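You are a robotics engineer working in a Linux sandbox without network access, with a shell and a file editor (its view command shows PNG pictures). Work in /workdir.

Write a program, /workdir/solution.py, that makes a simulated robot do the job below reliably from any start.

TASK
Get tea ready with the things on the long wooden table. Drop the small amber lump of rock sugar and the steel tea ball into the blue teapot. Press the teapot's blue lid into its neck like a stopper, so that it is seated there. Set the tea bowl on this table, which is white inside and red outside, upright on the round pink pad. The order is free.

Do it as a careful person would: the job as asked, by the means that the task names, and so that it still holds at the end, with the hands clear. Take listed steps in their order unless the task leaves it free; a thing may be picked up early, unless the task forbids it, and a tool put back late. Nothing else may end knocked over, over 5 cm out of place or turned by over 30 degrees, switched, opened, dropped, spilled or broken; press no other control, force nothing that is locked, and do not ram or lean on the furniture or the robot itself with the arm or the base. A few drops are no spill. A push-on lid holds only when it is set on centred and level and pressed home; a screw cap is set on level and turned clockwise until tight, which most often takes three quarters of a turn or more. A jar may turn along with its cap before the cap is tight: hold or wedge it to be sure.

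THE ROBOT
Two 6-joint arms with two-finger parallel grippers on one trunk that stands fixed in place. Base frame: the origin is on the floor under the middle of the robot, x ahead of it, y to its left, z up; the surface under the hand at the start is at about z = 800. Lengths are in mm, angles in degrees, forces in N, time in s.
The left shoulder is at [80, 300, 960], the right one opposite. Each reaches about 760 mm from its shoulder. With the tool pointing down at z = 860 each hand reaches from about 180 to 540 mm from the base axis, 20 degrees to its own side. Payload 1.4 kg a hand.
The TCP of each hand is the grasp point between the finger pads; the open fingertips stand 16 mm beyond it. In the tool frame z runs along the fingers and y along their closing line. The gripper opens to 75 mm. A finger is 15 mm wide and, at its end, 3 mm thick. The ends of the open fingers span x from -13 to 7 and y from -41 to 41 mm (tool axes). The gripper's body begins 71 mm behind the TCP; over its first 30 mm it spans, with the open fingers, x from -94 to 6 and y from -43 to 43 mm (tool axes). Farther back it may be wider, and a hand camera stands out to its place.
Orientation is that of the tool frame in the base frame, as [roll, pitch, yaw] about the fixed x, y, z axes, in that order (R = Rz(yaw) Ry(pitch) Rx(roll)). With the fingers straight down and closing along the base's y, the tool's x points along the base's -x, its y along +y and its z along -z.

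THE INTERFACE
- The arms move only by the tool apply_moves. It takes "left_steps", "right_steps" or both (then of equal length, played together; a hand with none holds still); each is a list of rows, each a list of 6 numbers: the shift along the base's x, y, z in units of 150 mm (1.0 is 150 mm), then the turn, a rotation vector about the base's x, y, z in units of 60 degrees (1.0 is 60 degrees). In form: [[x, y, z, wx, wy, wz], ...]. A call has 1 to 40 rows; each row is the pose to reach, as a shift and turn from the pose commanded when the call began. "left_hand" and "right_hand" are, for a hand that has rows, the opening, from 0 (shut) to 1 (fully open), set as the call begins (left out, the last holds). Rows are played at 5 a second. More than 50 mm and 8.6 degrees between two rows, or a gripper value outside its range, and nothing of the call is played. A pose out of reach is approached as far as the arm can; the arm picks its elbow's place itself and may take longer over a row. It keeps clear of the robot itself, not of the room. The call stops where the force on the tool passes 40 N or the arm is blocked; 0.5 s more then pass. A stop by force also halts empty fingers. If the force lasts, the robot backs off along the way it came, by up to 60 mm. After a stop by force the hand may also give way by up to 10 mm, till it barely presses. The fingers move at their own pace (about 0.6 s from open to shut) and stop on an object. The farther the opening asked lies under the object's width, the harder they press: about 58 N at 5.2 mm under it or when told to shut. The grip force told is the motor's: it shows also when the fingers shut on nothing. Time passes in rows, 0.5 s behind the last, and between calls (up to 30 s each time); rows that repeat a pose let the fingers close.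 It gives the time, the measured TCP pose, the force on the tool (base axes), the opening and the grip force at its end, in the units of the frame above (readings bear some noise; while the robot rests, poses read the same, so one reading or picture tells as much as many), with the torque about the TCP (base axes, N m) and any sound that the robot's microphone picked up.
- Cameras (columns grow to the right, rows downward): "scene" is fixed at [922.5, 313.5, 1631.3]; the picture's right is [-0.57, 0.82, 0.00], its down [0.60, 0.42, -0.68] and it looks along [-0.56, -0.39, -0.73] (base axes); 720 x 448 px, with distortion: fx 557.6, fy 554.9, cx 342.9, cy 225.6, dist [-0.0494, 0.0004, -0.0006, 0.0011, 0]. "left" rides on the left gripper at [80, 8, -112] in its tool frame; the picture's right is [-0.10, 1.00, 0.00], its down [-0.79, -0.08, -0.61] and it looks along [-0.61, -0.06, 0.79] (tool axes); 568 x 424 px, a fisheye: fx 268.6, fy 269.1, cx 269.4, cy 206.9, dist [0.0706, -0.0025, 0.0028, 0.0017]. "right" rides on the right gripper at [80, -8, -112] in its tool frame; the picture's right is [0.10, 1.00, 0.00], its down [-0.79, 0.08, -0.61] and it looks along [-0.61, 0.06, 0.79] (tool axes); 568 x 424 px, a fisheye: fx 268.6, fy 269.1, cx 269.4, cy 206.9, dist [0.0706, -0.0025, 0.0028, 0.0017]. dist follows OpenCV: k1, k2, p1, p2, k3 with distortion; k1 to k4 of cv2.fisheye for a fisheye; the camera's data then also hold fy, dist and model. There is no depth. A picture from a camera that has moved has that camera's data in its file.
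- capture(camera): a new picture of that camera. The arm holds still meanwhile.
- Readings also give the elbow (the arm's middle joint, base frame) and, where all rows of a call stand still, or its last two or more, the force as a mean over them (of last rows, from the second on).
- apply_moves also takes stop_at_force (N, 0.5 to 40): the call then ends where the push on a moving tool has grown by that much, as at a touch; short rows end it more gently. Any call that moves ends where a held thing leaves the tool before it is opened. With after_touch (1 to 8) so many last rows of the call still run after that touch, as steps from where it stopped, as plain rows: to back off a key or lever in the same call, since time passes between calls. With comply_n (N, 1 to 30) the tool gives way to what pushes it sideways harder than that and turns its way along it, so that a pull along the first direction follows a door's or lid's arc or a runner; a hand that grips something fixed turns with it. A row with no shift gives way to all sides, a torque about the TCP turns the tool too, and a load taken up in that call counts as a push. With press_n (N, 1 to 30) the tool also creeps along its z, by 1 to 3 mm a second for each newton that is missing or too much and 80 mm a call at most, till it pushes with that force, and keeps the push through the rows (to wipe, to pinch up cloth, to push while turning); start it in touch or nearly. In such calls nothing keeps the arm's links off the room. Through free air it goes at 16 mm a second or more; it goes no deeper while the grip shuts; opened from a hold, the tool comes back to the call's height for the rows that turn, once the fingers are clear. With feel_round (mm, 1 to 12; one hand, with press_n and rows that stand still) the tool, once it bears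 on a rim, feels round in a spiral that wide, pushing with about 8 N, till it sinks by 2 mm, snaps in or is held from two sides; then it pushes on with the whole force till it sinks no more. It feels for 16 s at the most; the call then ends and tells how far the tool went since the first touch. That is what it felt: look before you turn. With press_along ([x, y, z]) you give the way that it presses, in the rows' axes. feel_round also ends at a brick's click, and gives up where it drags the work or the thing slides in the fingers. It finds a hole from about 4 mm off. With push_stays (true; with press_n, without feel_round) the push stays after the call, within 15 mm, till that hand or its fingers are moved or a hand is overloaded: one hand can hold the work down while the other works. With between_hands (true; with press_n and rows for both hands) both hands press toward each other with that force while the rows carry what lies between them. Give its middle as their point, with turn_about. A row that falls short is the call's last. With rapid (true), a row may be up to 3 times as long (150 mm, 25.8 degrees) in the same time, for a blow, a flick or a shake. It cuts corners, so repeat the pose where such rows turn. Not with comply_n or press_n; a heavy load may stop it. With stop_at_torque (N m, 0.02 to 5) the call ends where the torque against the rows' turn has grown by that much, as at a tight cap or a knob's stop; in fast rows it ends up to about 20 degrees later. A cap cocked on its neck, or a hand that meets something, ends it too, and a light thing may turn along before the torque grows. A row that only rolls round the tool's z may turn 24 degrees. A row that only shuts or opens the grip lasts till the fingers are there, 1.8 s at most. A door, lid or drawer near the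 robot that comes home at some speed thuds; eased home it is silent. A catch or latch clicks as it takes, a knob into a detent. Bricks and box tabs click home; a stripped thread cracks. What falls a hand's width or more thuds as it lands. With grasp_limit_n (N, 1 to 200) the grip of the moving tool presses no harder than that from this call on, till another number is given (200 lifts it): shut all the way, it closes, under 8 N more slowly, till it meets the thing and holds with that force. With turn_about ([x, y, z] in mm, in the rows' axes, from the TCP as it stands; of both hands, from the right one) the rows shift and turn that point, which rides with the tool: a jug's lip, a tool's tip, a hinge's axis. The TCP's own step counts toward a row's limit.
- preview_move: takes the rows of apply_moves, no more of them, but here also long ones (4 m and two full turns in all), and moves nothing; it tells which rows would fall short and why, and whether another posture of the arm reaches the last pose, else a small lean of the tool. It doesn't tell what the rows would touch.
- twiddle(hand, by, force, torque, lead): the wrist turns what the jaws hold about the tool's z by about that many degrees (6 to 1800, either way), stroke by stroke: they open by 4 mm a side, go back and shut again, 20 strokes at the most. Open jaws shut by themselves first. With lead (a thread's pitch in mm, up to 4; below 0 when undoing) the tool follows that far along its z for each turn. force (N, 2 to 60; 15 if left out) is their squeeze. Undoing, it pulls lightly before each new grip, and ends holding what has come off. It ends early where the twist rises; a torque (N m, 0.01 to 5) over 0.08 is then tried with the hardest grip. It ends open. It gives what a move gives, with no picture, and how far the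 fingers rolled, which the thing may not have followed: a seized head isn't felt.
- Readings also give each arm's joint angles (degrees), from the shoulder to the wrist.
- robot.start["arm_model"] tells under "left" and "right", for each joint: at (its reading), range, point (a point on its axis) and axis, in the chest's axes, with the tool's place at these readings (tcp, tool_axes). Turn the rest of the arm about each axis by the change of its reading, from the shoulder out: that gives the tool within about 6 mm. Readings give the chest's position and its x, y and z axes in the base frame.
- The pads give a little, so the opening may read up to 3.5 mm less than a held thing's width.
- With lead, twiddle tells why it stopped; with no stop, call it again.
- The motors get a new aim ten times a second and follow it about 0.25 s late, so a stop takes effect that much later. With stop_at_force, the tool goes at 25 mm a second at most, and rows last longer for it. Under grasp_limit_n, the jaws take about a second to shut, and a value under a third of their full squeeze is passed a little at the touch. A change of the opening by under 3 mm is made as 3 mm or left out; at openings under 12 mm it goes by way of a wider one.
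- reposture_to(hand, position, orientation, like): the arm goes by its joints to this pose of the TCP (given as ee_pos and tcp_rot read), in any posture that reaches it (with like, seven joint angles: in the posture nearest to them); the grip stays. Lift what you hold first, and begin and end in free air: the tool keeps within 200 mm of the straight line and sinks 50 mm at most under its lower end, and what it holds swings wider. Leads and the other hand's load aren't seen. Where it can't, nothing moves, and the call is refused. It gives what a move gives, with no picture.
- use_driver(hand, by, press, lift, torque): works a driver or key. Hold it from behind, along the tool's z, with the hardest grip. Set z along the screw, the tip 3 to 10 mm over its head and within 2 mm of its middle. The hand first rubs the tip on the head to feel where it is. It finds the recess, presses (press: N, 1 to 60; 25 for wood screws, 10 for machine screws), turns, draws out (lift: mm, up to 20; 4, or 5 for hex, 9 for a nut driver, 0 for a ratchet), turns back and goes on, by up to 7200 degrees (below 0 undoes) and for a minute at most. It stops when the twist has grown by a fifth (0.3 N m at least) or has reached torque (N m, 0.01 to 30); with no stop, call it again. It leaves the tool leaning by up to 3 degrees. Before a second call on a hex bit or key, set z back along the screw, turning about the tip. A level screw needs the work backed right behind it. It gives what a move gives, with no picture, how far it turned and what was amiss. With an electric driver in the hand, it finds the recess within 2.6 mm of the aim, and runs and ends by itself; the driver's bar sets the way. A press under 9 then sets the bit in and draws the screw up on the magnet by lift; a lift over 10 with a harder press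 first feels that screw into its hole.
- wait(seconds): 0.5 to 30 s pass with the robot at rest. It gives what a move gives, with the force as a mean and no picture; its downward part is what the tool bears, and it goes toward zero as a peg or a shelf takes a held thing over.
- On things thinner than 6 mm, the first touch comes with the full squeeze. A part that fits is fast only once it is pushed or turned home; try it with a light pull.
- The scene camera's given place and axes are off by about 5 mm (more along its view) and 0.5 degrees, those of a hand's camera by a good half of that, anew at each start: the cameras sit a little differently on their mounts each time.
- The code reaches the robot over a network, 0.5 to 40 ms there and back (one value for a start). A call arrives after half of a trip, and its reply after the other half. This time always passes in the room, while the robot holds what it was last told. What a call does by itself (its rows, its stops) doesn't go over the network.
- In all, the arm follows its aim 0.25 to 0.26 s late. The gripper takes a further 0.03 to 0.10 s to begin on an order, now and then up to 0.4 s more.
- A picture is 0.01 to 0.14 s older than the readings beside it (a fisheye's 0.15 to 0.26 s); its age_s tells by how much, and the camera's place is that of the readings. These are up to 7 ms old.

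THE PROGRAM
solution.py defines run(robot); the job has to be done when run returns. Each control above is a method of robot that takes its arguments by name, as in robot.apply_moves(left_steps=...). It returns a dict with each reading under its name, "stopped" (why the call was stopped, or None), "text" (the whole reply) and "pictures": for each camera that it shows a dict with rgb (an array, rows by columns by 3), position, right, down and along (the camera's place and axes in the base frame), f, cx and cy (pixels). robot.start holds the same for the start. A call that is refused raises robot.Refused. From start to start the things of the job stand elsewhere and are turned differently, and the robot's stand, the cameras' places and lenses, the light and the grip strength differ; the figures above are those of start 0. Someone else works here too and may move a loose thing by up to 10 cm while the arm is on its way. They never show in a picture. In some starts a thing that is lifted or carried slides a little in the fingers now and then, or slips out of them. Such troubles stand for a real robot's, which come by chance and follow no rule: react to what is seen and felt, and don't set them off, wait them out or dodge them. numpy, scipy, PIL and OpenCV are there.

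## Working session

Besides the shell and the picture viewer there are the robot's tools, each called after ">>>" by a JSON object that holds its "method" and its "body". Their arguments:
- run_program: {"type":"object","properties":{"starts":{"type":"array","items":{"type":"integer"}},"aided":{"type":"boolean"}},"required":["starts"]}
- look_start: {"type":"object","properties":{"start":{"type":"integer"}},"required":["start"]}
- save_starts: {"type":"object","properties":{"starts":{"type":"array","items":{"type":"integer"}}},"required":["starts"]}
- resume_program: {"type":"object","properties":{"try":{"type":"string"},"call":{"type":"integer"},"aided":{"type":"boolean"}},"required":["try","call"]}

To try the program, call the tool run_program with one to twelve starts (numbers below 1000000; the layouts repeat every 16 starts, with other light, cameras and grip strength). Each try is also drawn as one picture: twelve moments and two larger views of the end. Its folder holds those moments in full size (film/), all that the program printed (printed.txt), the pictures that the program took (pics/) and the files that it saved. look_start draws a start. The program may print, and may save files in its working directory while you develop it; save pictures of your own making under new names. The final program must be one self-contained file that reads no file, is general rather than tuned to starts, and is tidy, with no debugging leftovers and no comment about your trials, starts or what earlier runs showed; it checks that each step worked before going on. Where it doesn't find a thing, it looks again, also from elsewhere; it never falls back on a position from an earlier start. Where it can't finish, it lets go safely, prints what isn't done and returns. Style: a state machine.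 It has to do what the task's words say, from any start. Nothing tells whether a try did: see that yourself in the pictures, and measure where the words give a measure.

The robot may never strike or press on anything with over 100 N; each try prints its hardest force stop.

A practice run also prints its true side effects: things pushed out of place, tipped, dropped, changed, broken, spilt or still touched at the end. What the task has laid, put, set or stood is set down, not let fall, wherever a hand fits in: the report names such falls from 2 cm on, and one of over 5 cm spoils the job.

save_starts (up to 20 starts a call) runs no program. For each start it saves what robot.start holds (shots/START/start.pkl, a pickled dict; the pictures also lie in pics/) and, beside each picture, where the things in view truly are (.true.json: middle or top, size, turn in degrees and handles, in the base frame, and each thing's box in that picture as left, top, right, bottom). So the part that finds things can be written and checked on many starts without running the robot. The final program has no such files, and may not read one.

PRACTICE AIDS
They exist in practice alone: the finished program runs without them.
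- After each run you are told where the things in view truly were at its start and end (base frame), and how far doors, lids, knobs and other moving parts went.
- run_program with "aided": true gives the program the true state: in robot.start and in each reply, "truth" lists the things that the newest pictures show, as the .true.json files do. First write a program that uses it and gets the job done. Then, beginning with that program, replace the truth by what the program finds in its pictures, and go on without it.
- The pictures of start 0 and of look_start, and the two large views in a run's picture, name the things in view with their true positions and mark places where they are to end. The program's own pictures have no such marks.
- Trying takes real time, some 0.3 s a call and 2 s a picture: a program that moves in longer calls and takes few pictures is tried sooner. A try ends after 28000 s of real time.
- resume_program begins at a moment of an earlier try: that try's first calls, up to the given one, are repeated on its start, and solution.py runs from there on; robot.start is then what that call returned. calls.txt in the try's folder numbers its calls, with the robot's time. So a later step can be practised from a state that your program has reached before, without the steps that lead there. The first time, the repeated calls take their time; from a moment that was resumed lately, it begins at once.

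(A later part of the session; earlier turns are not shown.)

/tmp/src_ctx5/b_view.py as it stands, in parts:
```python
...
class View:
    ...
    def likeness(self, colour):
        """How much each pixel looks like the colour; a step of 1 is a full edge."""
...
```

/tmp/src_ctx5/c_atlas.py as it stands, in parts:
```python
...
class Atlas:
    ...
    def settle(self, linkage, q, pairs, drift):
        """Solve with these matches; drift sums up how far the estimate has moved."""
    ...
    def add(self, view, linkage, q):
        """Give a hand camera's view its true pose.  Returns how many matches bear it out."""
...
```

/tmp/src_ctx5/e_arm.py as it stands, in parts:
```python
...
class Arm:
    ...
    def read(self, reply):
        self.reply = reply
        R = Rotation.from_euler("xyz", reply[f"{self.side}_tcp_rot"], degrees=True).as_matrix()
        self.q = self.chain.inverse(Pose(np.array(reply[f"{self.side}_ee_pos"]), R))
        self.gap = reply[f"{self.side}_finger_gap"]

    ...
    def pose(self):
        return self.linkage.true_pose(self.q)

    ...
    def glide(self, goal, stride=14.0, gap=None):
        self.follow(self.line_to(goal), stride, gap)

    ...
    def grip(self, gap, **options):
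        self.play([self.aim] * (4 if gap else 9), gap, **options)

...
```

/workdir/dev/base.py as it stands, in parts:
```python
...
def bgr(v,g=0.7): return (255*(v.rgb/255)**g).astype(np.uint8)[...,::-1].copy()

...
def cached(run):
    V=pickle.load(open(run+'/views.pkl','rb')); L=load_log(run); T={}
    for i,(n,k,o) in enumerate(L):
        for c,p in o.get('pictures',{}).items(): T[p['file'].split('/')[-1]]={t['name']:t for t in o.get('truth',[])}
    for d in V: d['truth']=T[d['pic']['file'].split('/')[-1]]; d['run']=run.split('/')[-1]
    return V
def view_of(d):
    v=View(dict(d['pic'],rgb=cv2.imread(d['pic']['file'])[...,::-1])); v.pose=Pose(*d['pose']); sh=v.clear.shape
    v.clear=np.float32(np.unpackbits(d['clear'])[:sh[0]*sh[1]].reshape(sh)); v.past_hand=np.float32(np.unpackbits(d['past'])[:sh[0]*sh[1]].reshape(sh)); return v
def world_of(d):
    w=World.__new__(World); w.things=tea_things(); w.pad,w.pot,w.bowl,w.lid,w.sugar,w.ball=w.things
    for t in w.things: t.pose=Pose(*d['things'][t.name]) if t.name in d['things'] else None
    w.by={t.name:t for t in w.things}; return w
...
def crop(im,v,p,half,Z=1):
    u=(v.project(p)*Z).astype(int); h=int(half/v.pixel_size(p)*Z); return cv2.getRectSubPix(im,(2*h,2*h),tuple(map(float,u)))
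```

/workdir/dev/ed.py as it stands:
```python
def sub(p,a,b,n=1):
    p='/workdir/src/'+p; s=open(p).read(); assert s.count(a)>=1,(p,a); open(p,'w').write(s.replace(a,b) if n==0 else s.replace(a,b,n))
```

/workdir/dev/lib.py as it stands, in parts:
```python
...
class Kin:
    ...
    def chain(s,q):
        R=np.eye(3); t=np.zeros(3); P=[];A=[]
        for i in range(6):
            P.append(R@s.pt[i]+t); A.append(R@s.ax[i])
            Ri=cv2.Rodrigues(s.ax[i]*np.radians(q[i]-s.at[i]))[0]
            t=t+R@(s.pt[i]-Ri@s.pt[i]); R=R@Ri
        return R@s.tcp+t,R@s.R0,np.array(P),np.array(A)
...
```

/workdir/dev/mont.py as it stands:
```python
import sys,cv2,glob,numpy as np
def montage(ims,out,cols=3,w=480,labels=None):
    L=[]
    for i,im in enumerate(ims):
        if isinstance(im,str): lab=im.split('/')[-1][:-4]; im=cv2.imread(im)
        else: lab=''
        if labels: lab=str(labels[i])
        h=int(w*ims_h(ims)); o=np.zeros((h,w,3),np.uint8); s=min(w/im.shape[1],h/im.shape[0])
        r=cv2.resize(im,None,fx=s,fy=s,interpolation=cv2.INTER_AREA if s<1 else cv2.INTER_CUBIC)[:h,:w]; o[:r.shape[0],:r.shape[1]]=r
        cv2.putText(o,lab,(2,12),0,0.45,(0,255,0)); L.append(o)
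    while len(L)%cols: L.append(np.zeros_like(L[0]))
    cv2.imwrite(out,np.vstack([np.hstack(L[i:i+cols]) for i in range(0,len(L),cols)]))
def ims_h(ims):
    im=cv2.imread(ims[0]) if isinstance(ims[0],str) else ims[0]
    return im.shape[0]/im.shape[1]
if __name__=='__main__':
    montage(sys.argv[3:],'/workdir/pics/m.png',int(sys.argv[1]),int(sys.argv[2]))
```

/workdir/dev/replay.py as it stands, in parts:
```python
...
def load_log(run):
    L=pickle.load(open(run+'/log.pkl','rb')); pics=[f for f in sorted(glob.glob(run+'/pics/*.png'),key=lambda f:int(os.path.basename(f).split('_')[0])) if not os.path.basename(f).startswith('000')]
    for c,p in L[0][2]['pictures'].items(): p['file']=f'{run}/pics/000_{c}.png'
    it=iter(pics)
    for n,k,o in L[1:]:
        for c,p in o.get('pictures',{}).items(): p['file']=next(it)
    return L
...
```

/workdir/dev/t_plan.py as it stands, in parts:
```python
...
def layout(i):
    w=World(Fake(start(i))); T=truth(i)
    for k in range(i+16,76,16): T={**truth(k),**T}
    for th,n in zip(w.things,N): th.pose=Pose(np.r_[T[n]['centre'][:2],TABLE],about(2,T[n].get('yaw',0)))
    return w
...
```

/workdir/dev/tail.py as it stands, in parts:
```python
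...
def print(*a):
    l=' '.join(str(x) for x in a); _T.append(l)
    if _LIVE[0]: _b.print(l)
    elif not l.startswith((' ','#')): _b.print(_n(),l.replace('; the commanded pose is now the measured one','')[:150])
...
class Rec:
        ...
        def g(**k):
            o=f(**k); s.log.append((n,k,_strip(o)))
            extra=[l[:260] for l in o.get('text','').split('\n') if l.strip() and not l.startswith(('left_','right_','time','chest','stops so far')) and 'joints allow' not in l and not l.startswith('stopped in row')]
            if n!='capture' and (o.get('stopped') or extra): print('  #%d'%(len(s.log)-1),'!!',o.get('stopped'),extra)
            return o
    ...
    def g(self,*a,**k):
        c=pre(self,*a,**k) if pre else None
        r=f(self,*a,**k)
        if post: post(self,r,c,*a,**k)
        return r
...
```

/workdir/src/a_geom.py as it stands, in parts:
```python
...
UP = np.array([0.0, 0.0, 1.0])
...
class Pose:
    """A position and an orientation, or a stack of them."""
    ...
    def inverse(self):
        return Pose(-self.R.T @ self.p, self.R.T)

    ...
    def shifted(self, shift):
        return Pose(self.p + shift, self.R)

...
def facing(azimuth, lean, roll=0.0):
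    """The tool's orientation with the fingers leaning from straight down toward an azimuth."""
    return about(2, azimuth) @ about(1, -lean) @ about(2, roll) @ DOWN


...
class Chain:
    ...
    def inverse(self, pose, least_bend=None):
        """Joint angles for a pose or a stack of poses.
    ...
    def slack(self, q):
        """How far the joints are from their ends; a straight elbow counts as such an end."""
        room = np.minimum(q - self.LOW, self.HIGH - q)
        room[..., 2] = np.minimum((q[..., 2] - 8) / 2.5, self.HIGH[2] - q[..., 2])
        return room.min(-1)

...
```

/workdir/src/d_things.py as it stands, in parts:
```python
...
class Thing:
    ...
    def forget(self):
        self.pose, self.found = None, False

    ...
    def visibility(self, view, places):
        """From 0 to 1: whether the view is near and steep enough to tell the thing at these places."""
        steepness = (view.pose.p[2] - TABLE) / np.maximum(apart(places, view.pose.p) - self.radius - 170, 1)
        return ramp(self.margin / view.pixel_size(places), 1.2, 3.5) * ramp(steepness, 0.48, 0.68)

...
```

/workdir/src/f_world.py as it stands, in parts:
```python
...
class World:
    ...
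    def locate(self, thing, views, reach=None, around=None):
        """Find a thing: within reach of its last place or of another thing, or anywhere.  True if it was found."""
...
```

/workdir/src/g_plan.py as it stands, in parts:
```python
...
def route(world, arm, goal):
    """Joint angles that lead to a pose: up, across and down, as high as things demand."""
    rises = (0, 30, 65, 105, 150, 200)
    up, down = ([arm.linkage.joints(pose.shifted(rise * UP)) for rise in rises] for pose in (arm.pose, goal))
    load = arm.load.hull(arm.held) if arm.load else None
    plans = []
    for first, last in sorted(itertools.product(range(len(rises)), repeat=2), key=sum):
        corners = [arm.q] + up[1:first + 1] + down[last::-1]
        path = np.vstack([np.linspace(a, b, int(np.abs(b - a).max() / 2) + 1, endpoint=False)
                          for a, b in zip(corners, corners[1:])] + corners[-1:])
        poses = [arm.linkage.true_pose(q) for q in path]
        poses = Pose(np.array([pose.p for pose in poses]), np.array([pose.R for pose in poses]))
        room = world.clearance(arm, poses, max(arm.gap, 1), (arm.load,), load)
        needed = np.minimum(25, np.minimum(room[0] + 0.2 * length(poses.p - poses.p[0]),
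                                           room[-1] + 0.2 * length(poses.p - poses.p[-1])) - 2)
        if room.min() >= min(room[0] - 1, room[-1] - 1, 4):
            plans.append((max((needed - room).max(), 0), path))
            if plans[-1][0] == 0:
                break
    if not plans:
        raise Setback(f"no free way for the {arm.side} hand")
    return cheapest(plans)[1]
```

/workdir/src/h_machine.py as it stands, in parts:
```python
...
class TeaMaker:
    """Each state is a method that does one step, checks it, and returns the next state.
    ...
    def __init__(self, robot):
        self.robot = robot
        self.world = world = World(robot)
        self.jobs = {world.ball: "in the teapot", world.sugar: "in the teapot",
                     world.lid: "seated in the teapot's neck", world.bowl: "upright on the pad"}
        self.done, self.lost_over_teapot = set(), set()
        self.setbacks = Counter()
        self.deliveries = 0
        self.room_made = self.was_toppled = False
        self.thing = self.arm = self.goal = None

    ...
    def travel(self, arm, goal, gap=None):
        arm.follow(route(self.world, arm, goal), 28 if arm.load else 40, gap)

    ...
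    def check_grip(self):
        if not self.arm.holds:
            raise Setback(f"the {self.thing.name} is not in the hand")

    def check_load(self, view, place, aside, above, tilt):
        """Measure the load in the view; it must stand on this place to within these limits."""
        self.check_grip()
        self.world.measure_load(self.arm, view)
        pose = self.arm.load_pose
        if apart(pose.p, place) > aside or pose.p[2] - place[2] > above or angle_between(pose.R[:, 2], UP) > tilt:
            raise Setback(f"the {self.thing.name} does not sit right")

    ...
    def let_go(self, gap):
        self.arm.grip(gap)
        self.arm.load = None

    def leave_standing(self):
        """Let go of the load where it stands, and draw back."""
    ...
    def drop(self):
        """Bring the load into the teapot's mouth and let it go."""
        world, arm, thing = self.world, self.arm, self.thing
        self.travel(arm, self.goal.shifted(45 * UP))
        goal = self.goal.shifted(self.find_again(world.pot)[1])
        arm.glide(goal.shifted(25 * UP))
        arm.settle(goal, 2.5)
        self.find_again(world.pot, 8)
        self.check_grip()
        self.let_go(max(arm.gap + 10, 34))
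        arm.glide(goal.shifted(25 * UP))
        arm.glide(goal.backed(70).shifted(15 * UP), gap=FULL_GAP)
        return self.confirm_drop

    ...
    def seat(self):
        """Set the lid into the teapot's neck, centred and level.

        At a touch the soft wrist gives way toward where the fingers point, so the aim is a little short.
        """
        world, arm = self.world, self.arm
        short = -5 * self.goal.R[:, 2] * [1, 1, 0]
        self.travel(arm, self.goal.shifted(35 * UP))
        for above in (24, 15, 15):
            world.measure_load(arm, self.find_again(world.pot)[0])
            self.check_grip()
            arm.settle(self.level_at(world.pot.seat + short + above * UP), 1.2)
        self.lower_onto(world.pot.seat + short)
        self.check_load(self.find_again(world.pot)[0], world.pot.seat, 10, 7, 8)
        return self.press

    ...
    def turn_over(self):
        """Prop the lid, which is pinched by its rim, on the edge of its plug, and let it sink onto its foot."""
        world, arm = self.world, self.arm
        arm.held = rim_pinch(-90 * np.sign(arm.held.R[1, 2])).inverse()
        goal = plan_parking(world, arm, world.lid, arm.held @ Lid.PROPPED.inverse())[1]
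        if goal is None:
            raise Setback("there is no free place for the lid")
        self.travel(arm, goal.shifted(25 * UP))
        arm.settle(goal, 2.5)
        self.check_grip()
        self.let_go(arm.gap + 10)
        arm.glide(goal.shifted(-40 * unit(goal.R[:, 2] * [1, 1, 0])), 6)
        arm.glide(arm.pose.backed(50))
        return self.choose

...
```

>>> {"method": "run_program", "body": {"starts": [0,1,3,5,7,12], "aided": true}}

```text
start 0: the program ran to its end; ended at 501 s after 259 calls; force stops 0; side effects: brew pot lid on the floor; brew pot lid was dropped, not set down; picture: runs/034_start0/film.png
truly, at the start (base frame, mm): rock sugar lump middle [497.0, 245.0, 808.0], turned -77.0 degrees; teapot middle [492.0, 55.0, 858.0], turned -89.0 degrees; filled tea ball middle [381.0, 189.0, 832.0], turned 103.0 degrees; teapot lid middle [406.0, -188.0, 827.0], turned 71.0 degrees; tea bowl middle [327.0, 73.0, 827.0], turned 141.0 degrees; quilted pot pad middle [740.0, -115.0, 807.0]
truly, at the end (base frame, mm): rock sugar lump middle [497.0, 245.0, 808.0], turned -77.0 degrees; teapot middle [492.0, 56.0, 858.0], turned -89.0 degrees; filled tea ball middle [381.0, 189.0, 832.0], turned 103.0 degrees; teapot lid middle [-235.0, -1218.0, 27.0], turned 57.0 degrees; tea bowl middle [327.0, 73.0, 827.0], turned 141.0 degrees; quilted pot pad middle [740.0, -115.0, 807.0]
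#27 Setback: injected loss
#60 Setback: the right arm has stopped: out of reach
#92 Setback: the right arm has stopped: out of reach
#126 Setback: the lid is nowhere to be seen
#158 Setback: the right arm has stopped: out of reach
#190 Setback: the right arm has stopped: out of reach
#222 Setback: the right arm has stopped: out of reach
#256 Setback: the lid is nowhere to be seen
#259 Not done: the lid is not known to be seated in the teapot's neck.
#259 END calls 260 cpu 138 MB 343

start 1: the program ran to its end; ended at 197 s after 108 calls; force stops 0; side effects: none; picture: runs/034_start1/film.png
truly, at the start (base frame, mm): rock sugar lump middle [526.0, 119.0, 808.0], turned -22.0 degrees; teapot middle [470.0, -130.0, 858.0], turned 90.0 degrees; filled tea ball middle [427.0, 188.0, 832.0], turned 170.0 degrees; teapot lid middle [489.0, -327.0, 827.0], turned 50.0 degrees; tea bowl middle [337.0, -71.0, 827.0], turned -90.0 degrees; quilted pot pad middle [740.0, -115.0, 807.0]
truly, at the end (base frame, mm): rock sugar lump middle [526.0, 119.0, 808.0], turned -22.0 degrees; teapot middle [470.0, -130.0, 858.0], turned 90.0 degrees; filled tea ball middle [427.0, 188.0, 832.0], turned 170.0 degrees; teapot lid middle [469.0, -133.0, 931.0], turned 88.0 degrees; tea bowl middle [313.0, -105.0, 827.0], turned -91.0 degrees; quilted pot pad middle [740.0, -115.0, 807.0]
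#28 Setback: injected loss
#108 END calls 109 cpu 39 MB 354

start 3: the program ran to its end; ended at 233 s after 131 calls; force stops 0; side effects: none; picture: runs/034_start3/film.png
truly, at the start (base frame, mm): rock sugar lump middle [587.0, 213.0, 808.0], turned 61.0 degrees; teapot middle [446.0, 46.0, 858.0], turned 89.0 degrees; filled tea ball middle [477.0, 294.0, 832.0], turned -102.0 degrees; teapot lid middle [451.0, -220.0, 827.0], turned -122.0 degrees; tea bowl middle [290.0, 90.0, 827.0], turned 90.0 degrees; quilted pot pad middle [690.0, -15.0, 807.0]
truly, at the end (base frame, mm): rock sugar lump middle [587.0, 213.0, 808.0], turned 61.0 degrees; teapot middle [446.0, 45.0, 858.0], turned 89.0 degrees; filled tea ball middle [477.0, 294.0, 832.0], turned -102.0 degrees; teapot lid middle [444.0, 43.0, 931.0], turned 7.0 degrees; tea bowl middle [290.0, 90.0, 827.0], turned 90.0 degrees; quilted pot pad middle [706.0, -12.0, 807.0]
#26 Setback: the right arm has stopped: stopped in row 5 (right hand): the held thing left the tool
#48 Setback: injected loss
#131 END calls 132 cpu 48 MB 362

start 5: the program ran to its end; ended at 183 s after 103 calls; force stops 0; side effects: none; picture: runs/034_start5/film.png
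truly, at the start (base frame, mm): rock sugar lump middle [477.0, 270.0, 808.0], turned -93.0 degrees; teapot middle [420.0, 29.0, 858.0], turned 90.0 degrees; filled tea ball middle [399.0, 262.0, 832.0], turned 36.0 degrees; teapot lid middle [445.0, -259.0, 827.0], turned 44.0 degrees; tea bowl middle [269.0, -73.0, 827.0], turned 171.0 degrees; quilted pot pad middle [690.0, -65.0, 807.0]
truly, at the end (base frame, mm): rock sugar lump middle [477.0, 270.0, 808.0], turned -93.0 degrees; teapot middle [420.0, 29.0, 858.0], turned 90.0 degrees; filled tea ball middle [399.0, 262.0, 832.0], turned 36.0 degrees; teapot lid middle [419.0, 24.0, 931.0], turned 81.0 degrees; tea bowl middle [269.0, -73.0, 827.0], turned 171.0 degrees; quilted pot pad middle [692.0, -64.0, 807.0]
#26 Setback: injected loss
#60 Setback: the right arm has stopped: out of reach
#103 END calls 104 cpu 34 MB 346

start 7: the program ran to its end; ended at 246 s after 131 calls; force stops 0; side effects: none; picture: runs/034_start7/film.png
truly, at the start (base frame, mm): rock sugar lump middle [382.0, 350.0, 808.0], turned 149.0 degrees; teapot middle [420.0, 193.0, 858.0], turned 90.0 degrees; filled tea ball middle [367.0, 425.0, 832.0], turned -147.0 degrees; teapot lid middle [437.0, -163.0, 827.0], turned 58.0 degrees; tea bowl middle [276.0, 150.0, 827.0], turned 2.0 degrees; quilted pot pad middle [690.0, 35.0, 807.0]
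truly, at the end (base frame, mm): rock sugar lump middle [382.0, 350.0, 808.0], turned 149.0 degrees; teapot middle [420.0, 192.0, 858.0], turned 90.0 degrees; filled tea ball middle [367.0, 425.0, 832.0], turned -147.0 degrees; teapot lid middle [420.0, 188.0, 931.0], turned 7.0 degrees; tea bowl middle [276.0, 150.0, 827.0], turned 2.0 degrees; quilted pot pad middle [690.0, 35.0, 807.0]
#26 Setback: injected loss
#52 Setback: injected loss
#97 Setback: the lid has moved
#131 END calls 132 cpu 43 MB 364

start 12: the program ran to its end; ended at 289 s after 159 calls; force stops 0; side effects: brew pot lid on the floor; brew pot lid was dropped, not set down; picture: runs/034_start12/film.png
truly, at the start (base frame, mm): rock sugar lump middle [529.0, 464.0, 808.0], turned 42.0 degrees; teapot middle [520.0, 187.0, 858.0], turned 90.0 degrees; filled tea ball middle [496.0, 347.0, 832.0], turned -109.0 degrees; teapot lid middle [415.0, 12.0, 827.0], turned 178.0 degrees; tea bowl middle [390.0, 183.0, 827.0], turned 90.0 degrees; quilted pot pad middle [790.0, 235.0, 807.0]
truly, at the end (base frame, mm): rock sugar lump middle [529.0, 464.0, 808.0], turned 42.0 degrees; teapot middle [520.0, 186.0, 858.0], turned 91.0 degrees; filled tea ball middle [496.0, 347.0, 832.0], turned -109.0 degrees; teapot lid middle [288.0, -417.0, 27.0], turned 107.0 degrees; tea bowl middle [390.0, 183.0, 827.0], turned 90.0 degrees; quilted pot pad middle [790.0, 235.0, 807.0]
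#28 Setback: injected loss
#53 Setback: injected loss
#88 Setback: the lid is nowhere to be seen
#122 Setback: the lid is nowhere to be seen
#156 Setback: the lid is nowhere to be seen
#159 Not done: the lid is not known to be seated in the teapot's neck.
#159 END calls 160 cpu 70 MB 358
```

```bash
cd /workdir; for s in 0 1 3 5 7 12; do echo == $s; grep -h "INJECT\|STATE turn_over\|STATE make_room\|STATE search\|grip\|heard\|out of reach\|lid [23] True" runs/034_start$s/trace.txt | cut -c1-165 | head -22; done
```

```text
== 0
   #22 grip left 0 -> 20.9 56.6 [ 399.5 -186.8  846.3] lean 33
#25 INJECT lid at [482.3   0.3 975.2] r 58
  #26 !! None ['heard: thud']
  #27 !! None ['heard: thud']
   #28 grip left 30 -> 29.9 0.0 [ 478.7    1.2 1019.7] lean 30
#31 STATE search lid
  #60 !! None ['right hand out of reach, approached as far as the arm can: row 8 (row 8: joint 4 at its end (1 is at the shoulder); short by 12.0 mm and 2.0 degrees)
Setback: the right arm has stopped: out of reach
#63 STATE search lid
  #92 !! None ['right hand out of reach, approached as far as the arm can: row 9 (row 9: joint 4 at its end (1 is at the shoulder); short by 21.0 mm and 3.0 degrees)
Setback: the right arm has stopped: out of reach
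#95 STATE search lid
#129 STATE search lid
  #158 !! None ['right hand out of reach, approached as far as the arm can: row 11 (row 11: joint 4 at its end (1 is at the shoulder); short by 8.0 mm and 1.0 degree
Setback: the right arm has stopped: out of reach
#161 STATE search lid
  #190 !! None ['right hand out of reach, approached as far as the arm can: row 8 (row 8: joint 4 at its end (1 is at the shoulder); short by 11.0 mm and 2.0 degrees
Setback: the right arm has stopped: out of reach
#193 STATE search lid
  #222 !! None ['right hand out of reach, approached as far as the arm can: row 11 (row 11: joint 4 at its end (1 is at the shoulder); short by 8.0 mm and 1.0 degree
Setback: the right arm has stopped: out of reach
#225 STATE search lid
== 1
   #23 grip right 0 -> 20.8 56.5 [ 486.8 -325.6  846.5] lean 16
#26 INJECT lid at [ 484.8 -171.4  965. ] r 42
   #29 grip right 30 -> 30.0 0.1 [ 482.8 -172.4 1009.9] lean 15
#32 STATE search lid
   #37 locate lid 3 True [ 620.3 -297.2  842.4] tilt 136  (0.73 0.32 1.6 @607,-287) (0.61 0.47 0.6 @615,-326)
   #56 grip right 0 -> 23.8 57.1 [ 593.3 -279.5  858. ] lean 34
#57 STATE turn_over lid
   #65 grip right 33.8 -> 33.8 0.2 [382.9  77.1 846.7] lean 44
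#69 STATE search lid
   #72 locate lid 2 True [391.8  84.3 800.9]   (0.88 0.80 1.6) (0.81 0.81 1.6) (0.67 0.88 1.0)
   #84 grip right 0 -> 20.2 56.9 [389.7  82.2 848.7] lean 16
   #104 grip right 48 -> 48.2 0.1 [ 466.1 -132.9  953.2] lean 11
== 3
   #25 grip right 0 -> 20.3 50.0 [ 444.6 -221.1  845.8] lean 28
   #27 grip right 30 -> 30.0 0.1 [ 442.2 -221.5  879.4] lean 27
#30 STATE search lid
   #33 locate lid 2 True [ 446.7 -219.5  801.5]   (0.89 0.83 1.9) (0.81 0.88 1.9) (0.75 0.85 1.9)
   #43 grip right 0 -> 20.7 49.7 [ 441.7 -218.6  845.2] lean 29
#46 INJECT lid at [467.1  -4.4 962.3] r 51
   #49 grip right 30 -> 30.0 0.1 [ 465.6   -7.3 1006.4] lean 27
#52 STATE search lid
   #63 locate lid 3 True [513.4 -46.  844. ] tilt 123  
   #77 grip right 0 -> 24.1 50.3 [542.7 -48.7 864.5] lean 32
#78 STATE turn_over lid
   #85 grip right 33.9 -> 34.0 0.2 [319.7 -55.8 847.1] lean 43
#89 STATE search lid
   #92 locate lid 2 True [330.3 -48.3 802.7]   (0.88 0.77 1.5) (0.81 0.72 1.5) (0.77 0.79 1.5)
   #106 grip left 0 -> 20.5 50.2 [324.6 -43.3 845.1] lean 24
   #127 grip left 48 -> 48.5 0.1 [435.2  48.5 950.7] lean 19
== 5
   #21 grip right 0 -> 20.7 52.4 [ 431.5 -259.1  846.4] lean 22
#24 INJECT lid at [422.5  -6.3 982.8] r 34
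   #27 grip right 30 -> 30.0 0.1 [ 419.5   -7.8 1030.1] lean 20
#30 STATE search lid
   #35 locate lid 3 True [ 508.9 -161.6  845.2] tilt 136  (0.51 0.42 0.6 @489,-134)
   #51 grip right 0 -> 24.3 52.4 [ 501.3 -137.6  859.2] lean 32
#52 STATE turn_over lid
  #60 !! None ["right hand out of reach, approached as far as the arm can: row 1 (row 1: the arm can't take that pose from this posture; short by 0.0 mm and 5.0 degr
Setback: the right arm has stopped: out of reach
#61 STATE turn_over lid
   #64 grip right 44.2 -> 44.3 0.1 [296.3 108.1 854.5] lean 45
#68 STATE search lid
   #71 locate lid 2 True [304.9 117.4 801.3]   (0.88 0.88 1.6) (0.71 0.88 1.6)
   #80 grip left 0 -> 20.3 53.0 [302.5 119.2 845.7] lean 15
   #99 grip left 48 -> 48.5 0.1 [410.   24.3 949.9] lean 13
== 7
   #21 grip left 0 -> 20.5 57.4 [ 439.3 -161.7  846.6] lean 33
#24 INJECT lid at [453.8 141.4 962. ] r 58
   #27 grip left 30 -> 29.9 0.0 [ 449.9  143.3 1006.4] lean 32
#30 STATE search lid
   #33 locate lid 2 True [621.6  24.9 816.4]   (0.83 0.86 1.5) (0.78 0.88 1.0) (0.72 0.87 1.0) (0.55 0.62 0.5)
   #47 grip left 0 -> 20.7 56.4 [615.8  27.  860.6] lean 39
#50 INJECT lid at [477.5 159.4 966.4] r 63
   #53 grip left 30 -> 29.9 0.0 [ 473.4  160.9 1009.5] lean 37
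#56 STATE search lid
   #61 locate lid 3 True [611.4  51.7 857.2] tilt 140  (0.47 0.27 1.5 @609,49)
   #71 locate lid 2 True [612.7  54.8 857.6] tilt 140 [ 0.2 -0.3  0.3] 
   #74 grip left 0 -> 23.7 57.6 [584.8  62.7 868.6] lean 38
#75 STATE turn_over lid
   #83 grip left 33.5 -> 33.4 0.3 [325.8  36.3 851.7] lean 44
#87 STATE search lid
   #90 locate lid 2 True [335.9  38.6 802. ]   (0.87 0.85 1.6) (0.82 0.84 1.6) (0.65 0.88 1.0) (0.53 0.87 1.0)
   #97 locate lid 2 True [299.3 -25.8 800.1]  [-36.5 -64.1  -0.9] (K 0.01 1.5 @334,36) (0.80 0.75 1.5)
   #111 grip left 0 -> 20.7 56.7 [296.3 -23.  847.8] lean 16
   #127 grip left 48 -> 47.8 0.0 [421.4 186.1 951.7] lean 13
== 12
   #23 grip left 0 -> 20.8 60.0 [416.   13.1 847. ] lean 22
#26 INJECT lid at [509.9 137.1 966.6] r 46
   #29 grip left 30 -> 30.0 0.0 [ 507.6  136.8 1012.3] lean 20
#32 STATE search lid
   #35 locate lid 2 True [340.2  25.3 801. ]   (0.88 0.84 2.0) (0.79 0.84 2.0) (0.72 0.84 2.0) (0.57 0.85 2.0)
   #48 grip left 0 -> 20.8 60.2 [336.   28.3 847.2] lean 22
#51 INJECT lid at [499.1 113.7 962.6] r 72
  #52 !! None ['heard: thud, thud']
   #54 grip left 30 -> 30.0 0.1 [ 494.5  114.5 1007.3] lean 22
#57 STATE search lid
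#91 STATE search lid
#125 STATE search lid
```

```bash
cd /workdir; cat > /tmp/oor.py <<'E'
exec(open('/workdir/dev/base.py').read())
for r,cs,side in (('034_start0',(54,56,58,60,61),'right'),('034_start5',(52,53,54,55,56,57,58,59,60,61,62,63,64),'right')):
    L=load_log('/workdir/runs/'+r)
    for c in cs:
        n,k,o=L[c]
        if n=='apply_moves': print(r,c,len(k.get(side+'_steps',[])),np.round(o[side+'_ee_pos']),np.array(o[side+'_joint angles']),o[side+'_finger_gap'],[l[:200] for l in o['text'].split('\n') if 'reach' in l])
print(L[0][2]['arm_model']['right']['range'])
E
python3 /tmp/oor.py; sed -n '/#52 STATE/,/#68 STATE/p' runs/034_start5/trace.txt | cut -c1-200
```

```text
034_start0 54 8 [ 570. -328. 1006.] [-3.3 45.5  0.  36.  71.6 89.1 -2.2] 74.9 []
034_start0 56 11 [534. -69. 998.] [26.  51.3  0.  27.5 73.5 90.5  1.6] 74.9 []
034_start0 58 7 [427.  33. 981.] [42.7 53.9  0.  24.5 83.2 90.8 -1.9] 74.9 []
034_start0 60 13 [ 385. -192.  987.] [18.9 29.   0.  66.9 86.8 90.9 -1.2] 74.9 ['right hand out of reach, approached as far as the arm can: row 8 (row 8: joint 4 at its end (1 is at the shoulder); short by 12.0 mm and 2.0 degrees)']
034_start0 61 14 [ 472. -161. 1046.] [19.  36.5  0.  40.  85.1 90.8 -0.7] 74.9 []
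034_start5 52 5 [ 504. -116.  886.] [ 28.2  35.4   0.   82.2  37.4 110.9  16.1] 24.3 []
034_start5 53 21 [ 386.   64. 1046.] [ 47.2  16.3   0.   80.3  43.4 100.8  66.6] 24.3 []
034_start5 54 21 [290. 125. 892.] [ 58.3  18.2   0.  125.8 -13.1  95.7  96. ] 24.3 []
034_start5 55 4 [294. 125. 872.] [ 57.5  21.7   0.  127.4 -19.2  94.3  95.3] 24.1 []
034_start5 56 2 [294. 124. 872.] [ 57.4  21.7   0.  127.4 -19.1  94.1  94.9] 24.1 []
034_start5 57 2 [294. 124. 872.] [ 57.4  21.7   0.  127.4 -19.   94.2  94.8] 24.1 []
034_start5 58 2 [295. 124. 872.] [ 57.2  21.7   0.  127.  -18.2  93.9  94.7] 24.1 []
034_start5 59 2 [295. 124. 872.] [ 57.2  21.7   0.  127.  -18.2  93.9  94.7] 24.1 []
034_start5 60 4 [294. 125. 873.] [ 57.3  21.7   0.  126.9 -18.2  93.7  94.8] 34.2 ["right hand out of reach, approached as far as the arm can: row 1 (row 1: the arm can't take that pose from this posture; short by 0.0 mm and 5.0 degrees)"]
034_start5 61 4 [295. 110. 876.] [ 55.9  19.1   0.  129.9 -18.7  92.9  93.8] 34.2 []
034_start5 62 3 [294. 114. 886.] [ 56.5  17.8   0.  126.9 -12.8  93.6  94.3] 34.2 []
034_start5 63 4 [295. 119. 869.] [ 57.   21.5   0.  127.1 -17.   94.2  94.6] 34.2 []
034_start5 64 4 [295. 119. 869.] [ 57.   21.5   0.  127.1 -17.   94.3  94.6] 44.3 []
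[[-148.0, 173.0], [-88.0, 118.0], [0.0, 0.0], [2.0, 175.0], [-88.0, 88.0], [2.0, 178.0], [-118.0, 118.0]]
#52 STATE carry lid
#52 STATE turn_over lid
   #59 settled [-0.3 -3.3 -3.8 -0.9  0.1 -0.4]
  #60 !! None ["right hand out of reach, approached as far as the arm can: row 1 (row 1: the arm can't take that pose from this posture; short by 0.0 mm and 5.0 degrees)"]
Setback: the right arm has stopped: out of reach
#60 STATE recover lid
#61 STATE carry lid
#61 STATE turn_over lid
   #64 grip right 44.2 -> 44.3 0.1 [296.3 108.1 854.5] lean 45
#66 STATE choose lid
   #68 covered False
   #68 locate lid 1 False    (0.76 0.89 0.6 @302,116) (0.67 0.97 0.6 @302,116) (0.67 0.94 0.6 @302,116)
#68 STATE search lid
```

```bash
cd /workdir && cat > /tmp/e5.py <<'E'
exec(open('/workdir/dev/ed.py').read())
sub('h_machine.py','''        self.arm.grip(gap)
        self.arm.load = None
''','''        self.arm.load = None
        self.arm.grip(gap)
''')
sub('h_machine.py','lost_over_teapot','maybe_inside',0)
sub('h_machine.py','''        self.check_grip()
        self.let_go(max(arm.gap + 10, 34))''','''        self.check_grip()
        self.maybe_inside.add(thing)
        self.let_go(max(arm.gap + 10, 34))''')
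sub('h_machine.py','''        self.travel(arm, goal.shifted(25 * UP))
        arm.settle(goal, 2.5)
        self.check_grip()
        self.let_go(arm.gap + 10)''','''        self.travel(arm, goal.shifted(30 * UP))
        arm.settle(goal.shifted(12 * UP), 3)
        arm.glide(goal, 5)
        self.check_grip()
        self.let_go(arm.gap + 10)''')
sub('h_machine.py','self.goal.shifted(35 * UP))\n        for above','self.goal.shifted(42 * UP))\n        for above')
sub('h_machine.py','self.goal.shifted(45 * UP))','self.goal.shifted(55 * UP))')
sub('g_plan.py','''    rises = (0, 30, 65, 105, 150, 200)
''','''    rises = (0, 30, 60, 90, 120, 160, 200)
''')
sub('g_plan.py','''    for first, last in sorted(itertools.product(range(len(rises)), repeat=2), key=sum):
''','''    for first, last in sorted(itertools.product(range(len(rises)), repeat=2), key=height):
''')
sub('g_plan.py','''    """Joint angles that lead to a pose: up, across and down, as high as things demand."""
''','''    """Joint angles that lead to a pose: up, across and down, no higher than things demand."""
    def height(steps):
        return max(arm.pose.p[2] + rises[steps[0]], goal.p[2] + rises[steps[1]]), sum(steps)

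''')
E
python3 /tmp/e5.py; cat > /tmp/st.py <<'E'
exec(open('/workdir/dev/t_plan.py').read().split("if __name__")[0])
for i in (0,7,12):
  w=layout(i)
  for arm in w.arms:
    print(i,arm.side,[ '%.0f'%arm.chain.slack(arm.chain.inverse(Pose(arm.mirror*p,facing(a*arm.mirror[1],l)))) for p,a,l in (TeaMaker.REST,)+TeaMaker.LOOKOUTS+TeaMaker.MORE_LOOKOUTS+(((400,30,1000),-45,6),((310,260,1000),-10,-5),((300,260,1000),-10,-8))])
E
python3 /tmp/st.py; cat > /tmp/ballpad.py <<'E'
exec(open('/workdir/dev/base.py').read())
ims=[];labs=[]
for d in cached('/workdir/runs/031_start1'):
    if not 31<=d['call']<=82: continue
    w=world_of(d); v=view_of(d); w.ball.forget(); T=d['truth'].get('filled tea ball')
    if not T or w.ball.visibility(v,np.array(T['centre']))<.1: continue
    fits=[]; f=w.ball.refine; w.ball.refine=lambda *a:(fits.append(f(*a)),fits[-1])[1]
    w.ball.least_score=.15; pk=[]; g=w.ball.search; w.ball.search=lambda *a:(pk.extend(g(*a)),pk)[1]
    ok=w.locate(w.ball,[v]); print(d['call'],d['side'],ok,T['centre'],' '.join('(%.2f %.2f %.1f @%d,%d)'%(p[1],s,e,*q.p[:2]) for p,(q,s,e) in zip(pk,fits)))
    c=np.array(T['centre']); ims+= [crop(bgr(v),v,c,60),crop(cv2.cvtColor(np.uint8(255*v.likeness('steel')),cv2.COLOR_GRAY2BGR),v,c,60)]; labs+=[str(d['call']),'']
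montage(ims[:24],'/workdir/pics/m.png',8,180,labs[:24])
E
python3 /tmp/ballpad.py
```

```text
0 left ['14', '7', '11', '4', '5', '-35', '-54', '-6', '-17', '3', '1']
0 right ['14', '7', '11', '4', '5', '-35', '-54', '-6', '-17', '3', '1']
7 left ['14', '7', '11', '4', '5', '-36', '-54', '-6', '-17', '3', '1']
7 right ['14', '7', '11', '4', '5', '-35', '-54', '-6', '-17', '3', '1']
12 left ['14', '7', '11', '4', '5', '-35', '-54', '-6', '-17', '3', '1']
12 right ['14', '7', '11', '4', '5', '-36', '-54', '-6', '-17', '3', '1']
31 right False [615.0, -127.0, 833.0] (0.33 0.28 1.0 @600,-119) (0.24 0.30 1.0 @621,-111) (0.23 0.12 1.0 @672,-284) (0.21 0.18 1.0 @629,-263)
33 scene True [615.0, -127.0, 833.0] (0.30 0.35 1.0 @597,-119) (0.26 0.27 1.0 @611,-248) (0.20 0.42 1.0 @435,520) (0.19 0.20 1.0 @618,-124)
34 scene True [615.0, -127.0, 833.0] (0.30 0.28 1.0 @597,-105) (0.25 0.25 1.0 @612,-248) (0.20 0.28 0.7 @815,-291) (0.20 0.57 1.0 @434,520)
36 left False [615.0, -127.0, 833.0] (0.27 0.11 0.8 @431,142) (0.25 0.08 1.0 @632,273) (0.24 0.22 0.6 @643,72) (0.22 0.18 0.4 @777,128)
38 left True [615.0, -127.0, 833.0] (0.28 0.33 0.3 @688,29) (0.26 0.11 0.6 @430,146) (0.25 0.22 0.6 @564,57) (0.25 0.53 0.3 @696,31)
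40 left True [615.0, -127.0, 833.0] (0.33 0.37 0.3 @560,56) (0.29 0.53 0.3 @565,53) (0.23 0.30 0.3 @617,143) (0.21 0.10 0.5 @440,164)
43 left False [615.0, -127.0, 833.0] (0.30 0.62 0.2 @662,15) (0.27 0.62 0.2 @605,66) (0.26 0.10 1.0 @590,229) (0.24 0.08 0.8 @704,134)
50 scene True [615.0, -127.0, 833.0] (0.30 0.40 1.0 @598,-119) (0.25 0.22 1.0 @611,-248) (0.20 0.18 1.0 @609,-125) (0.20 0.48 1.0 @436,519)
52 left True [615.0, -127.0, 833.0] (0.27 0.35 1.0 @556,97) (0.26 0.33 1.0 @307,94) (0.20 0.00 0.4 @301,323) (0.19 0.28 1.0 @552,104)
54 left True [615.0, -127.0, 833.0] (0.29 0.47 1.0 @637,111) (0.24 0.41 0.6 @397,114) (0.24 0.23 1.0 @603,-107) (0.21 0.28 1.0 @625,-142)
56 left False [615.0, -127.0, 833.0] (0.17 0.18 1.0 @630,278)
58 left False [615.0, -127.0, 833.0] (0.22 0.07 1.0 @679,232) (0.17 0.04 0.8 @772,433) (0.16 0.00 1.0 @681,206)
60 left False [615.0, -127.0, 833.0] (0.28 0.23 1.0 @603,-110) (0.27 0.23 1.0 @625,-139) (0.26 0.33 0.7 @881,-263) (0.26 0.27 1.0 @630,51)
62 left True [615.0, -127.0, 833.0] (0.33 0.30 0.7 @610,-110) (0.29 0.28 0.7 @661,-275) (0.27 0.39 0.5 @692,-288) (0.26 0.27 0.8 @631,-133)
64 left False [615.0, -127.0, 833.0] (0.20 0.03 1.0 @306,380) (0.16 0.03 1.0 @312,142) (0.15 0.10 1.0 @304,165)
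67 right True [615.0, -127.0, 833.0] (0.43 0.75 0.3 @600,-116)
69 right False [615.0, -127.0, 833.0] (0.41 0.25 1.0 @601,-119)
71 right False [615.0, -127.0, 833.0] (0.33 0.28 1.0 @602,-123) (0.24 0.25 1.0 @623,-94) (0.22 0.30 1.0 @601,-124) (0.21 0.16 0.8 @655,-291)
73 right False [615.0, -127.0, 833.0] (0.40 0.30 1.0 @603,-122) (0.25 0.20 1.0 @616,-100)
75 right False [615.0, -127.0, 833.0] (0.38 0.25 1.0 @610,-123) (0.28 0.23 1.0 @921,-201) (0.23 0.25 0.5 @916,-6)
77 right False [615.0, -127.0, 833.0] (0.42 0.30 0.7 @600,-114) (0.30 0.22 0.8 @615,-126) (0.27 0.28 0.7 @624,37)
79 right False [615.0, -127.0, 833.0] (0.19 0.22 1.0 @499,-455) (0.17 0.17 1.0 @475,-456) (0.16 0.27 1.0 @250,151)
```

View /workdir/pics/m.png

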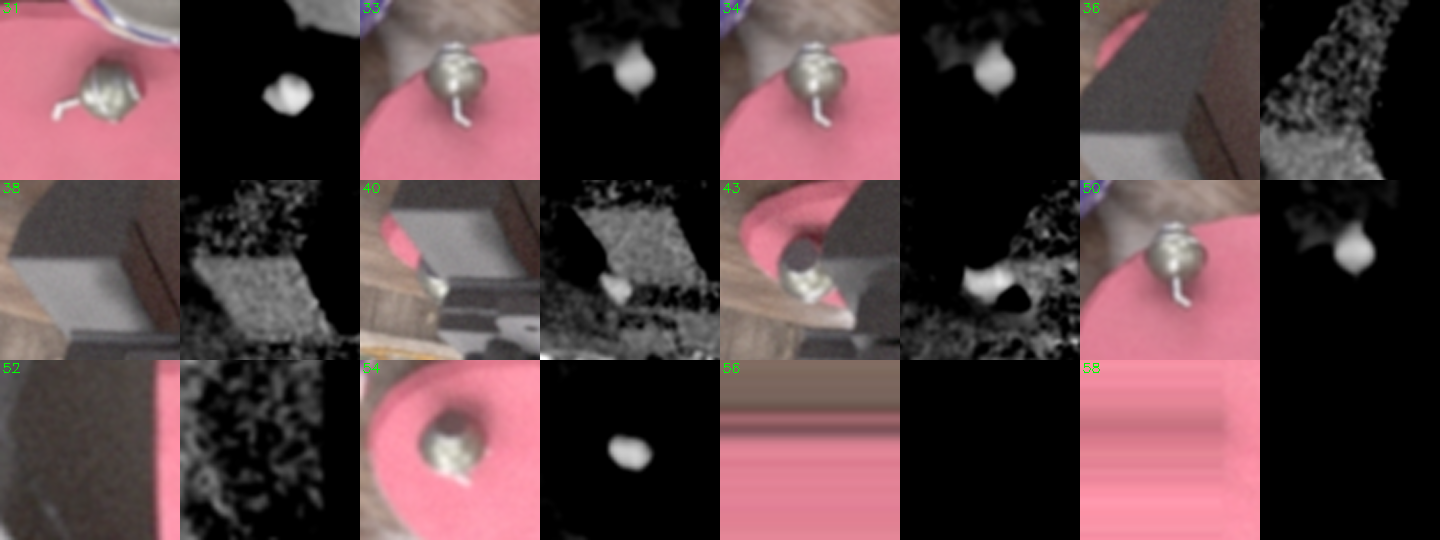

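```bash
cd /workdir && wc -l src/*.py && cat dev/build.sh
```

```text
  226 src/a_geom.py
  141 src/b_view.py
  261 src/c_atlas.py
  255 src/d_things.py
  123 src/e_arm.py
  148 src/f_world.py
  161 src/g_plan.py
  364 src/h_machine.py
 1679 total
#!/bin/bash
cd /workdir; if [ "$1" = final ]; then cat src/[a-z]_*.py > solution.py; else cat src/[a-z]_*.py dev/tail.py > solution.py; fi; python3 -m py_compile solution.py && wc -l solution.py
```

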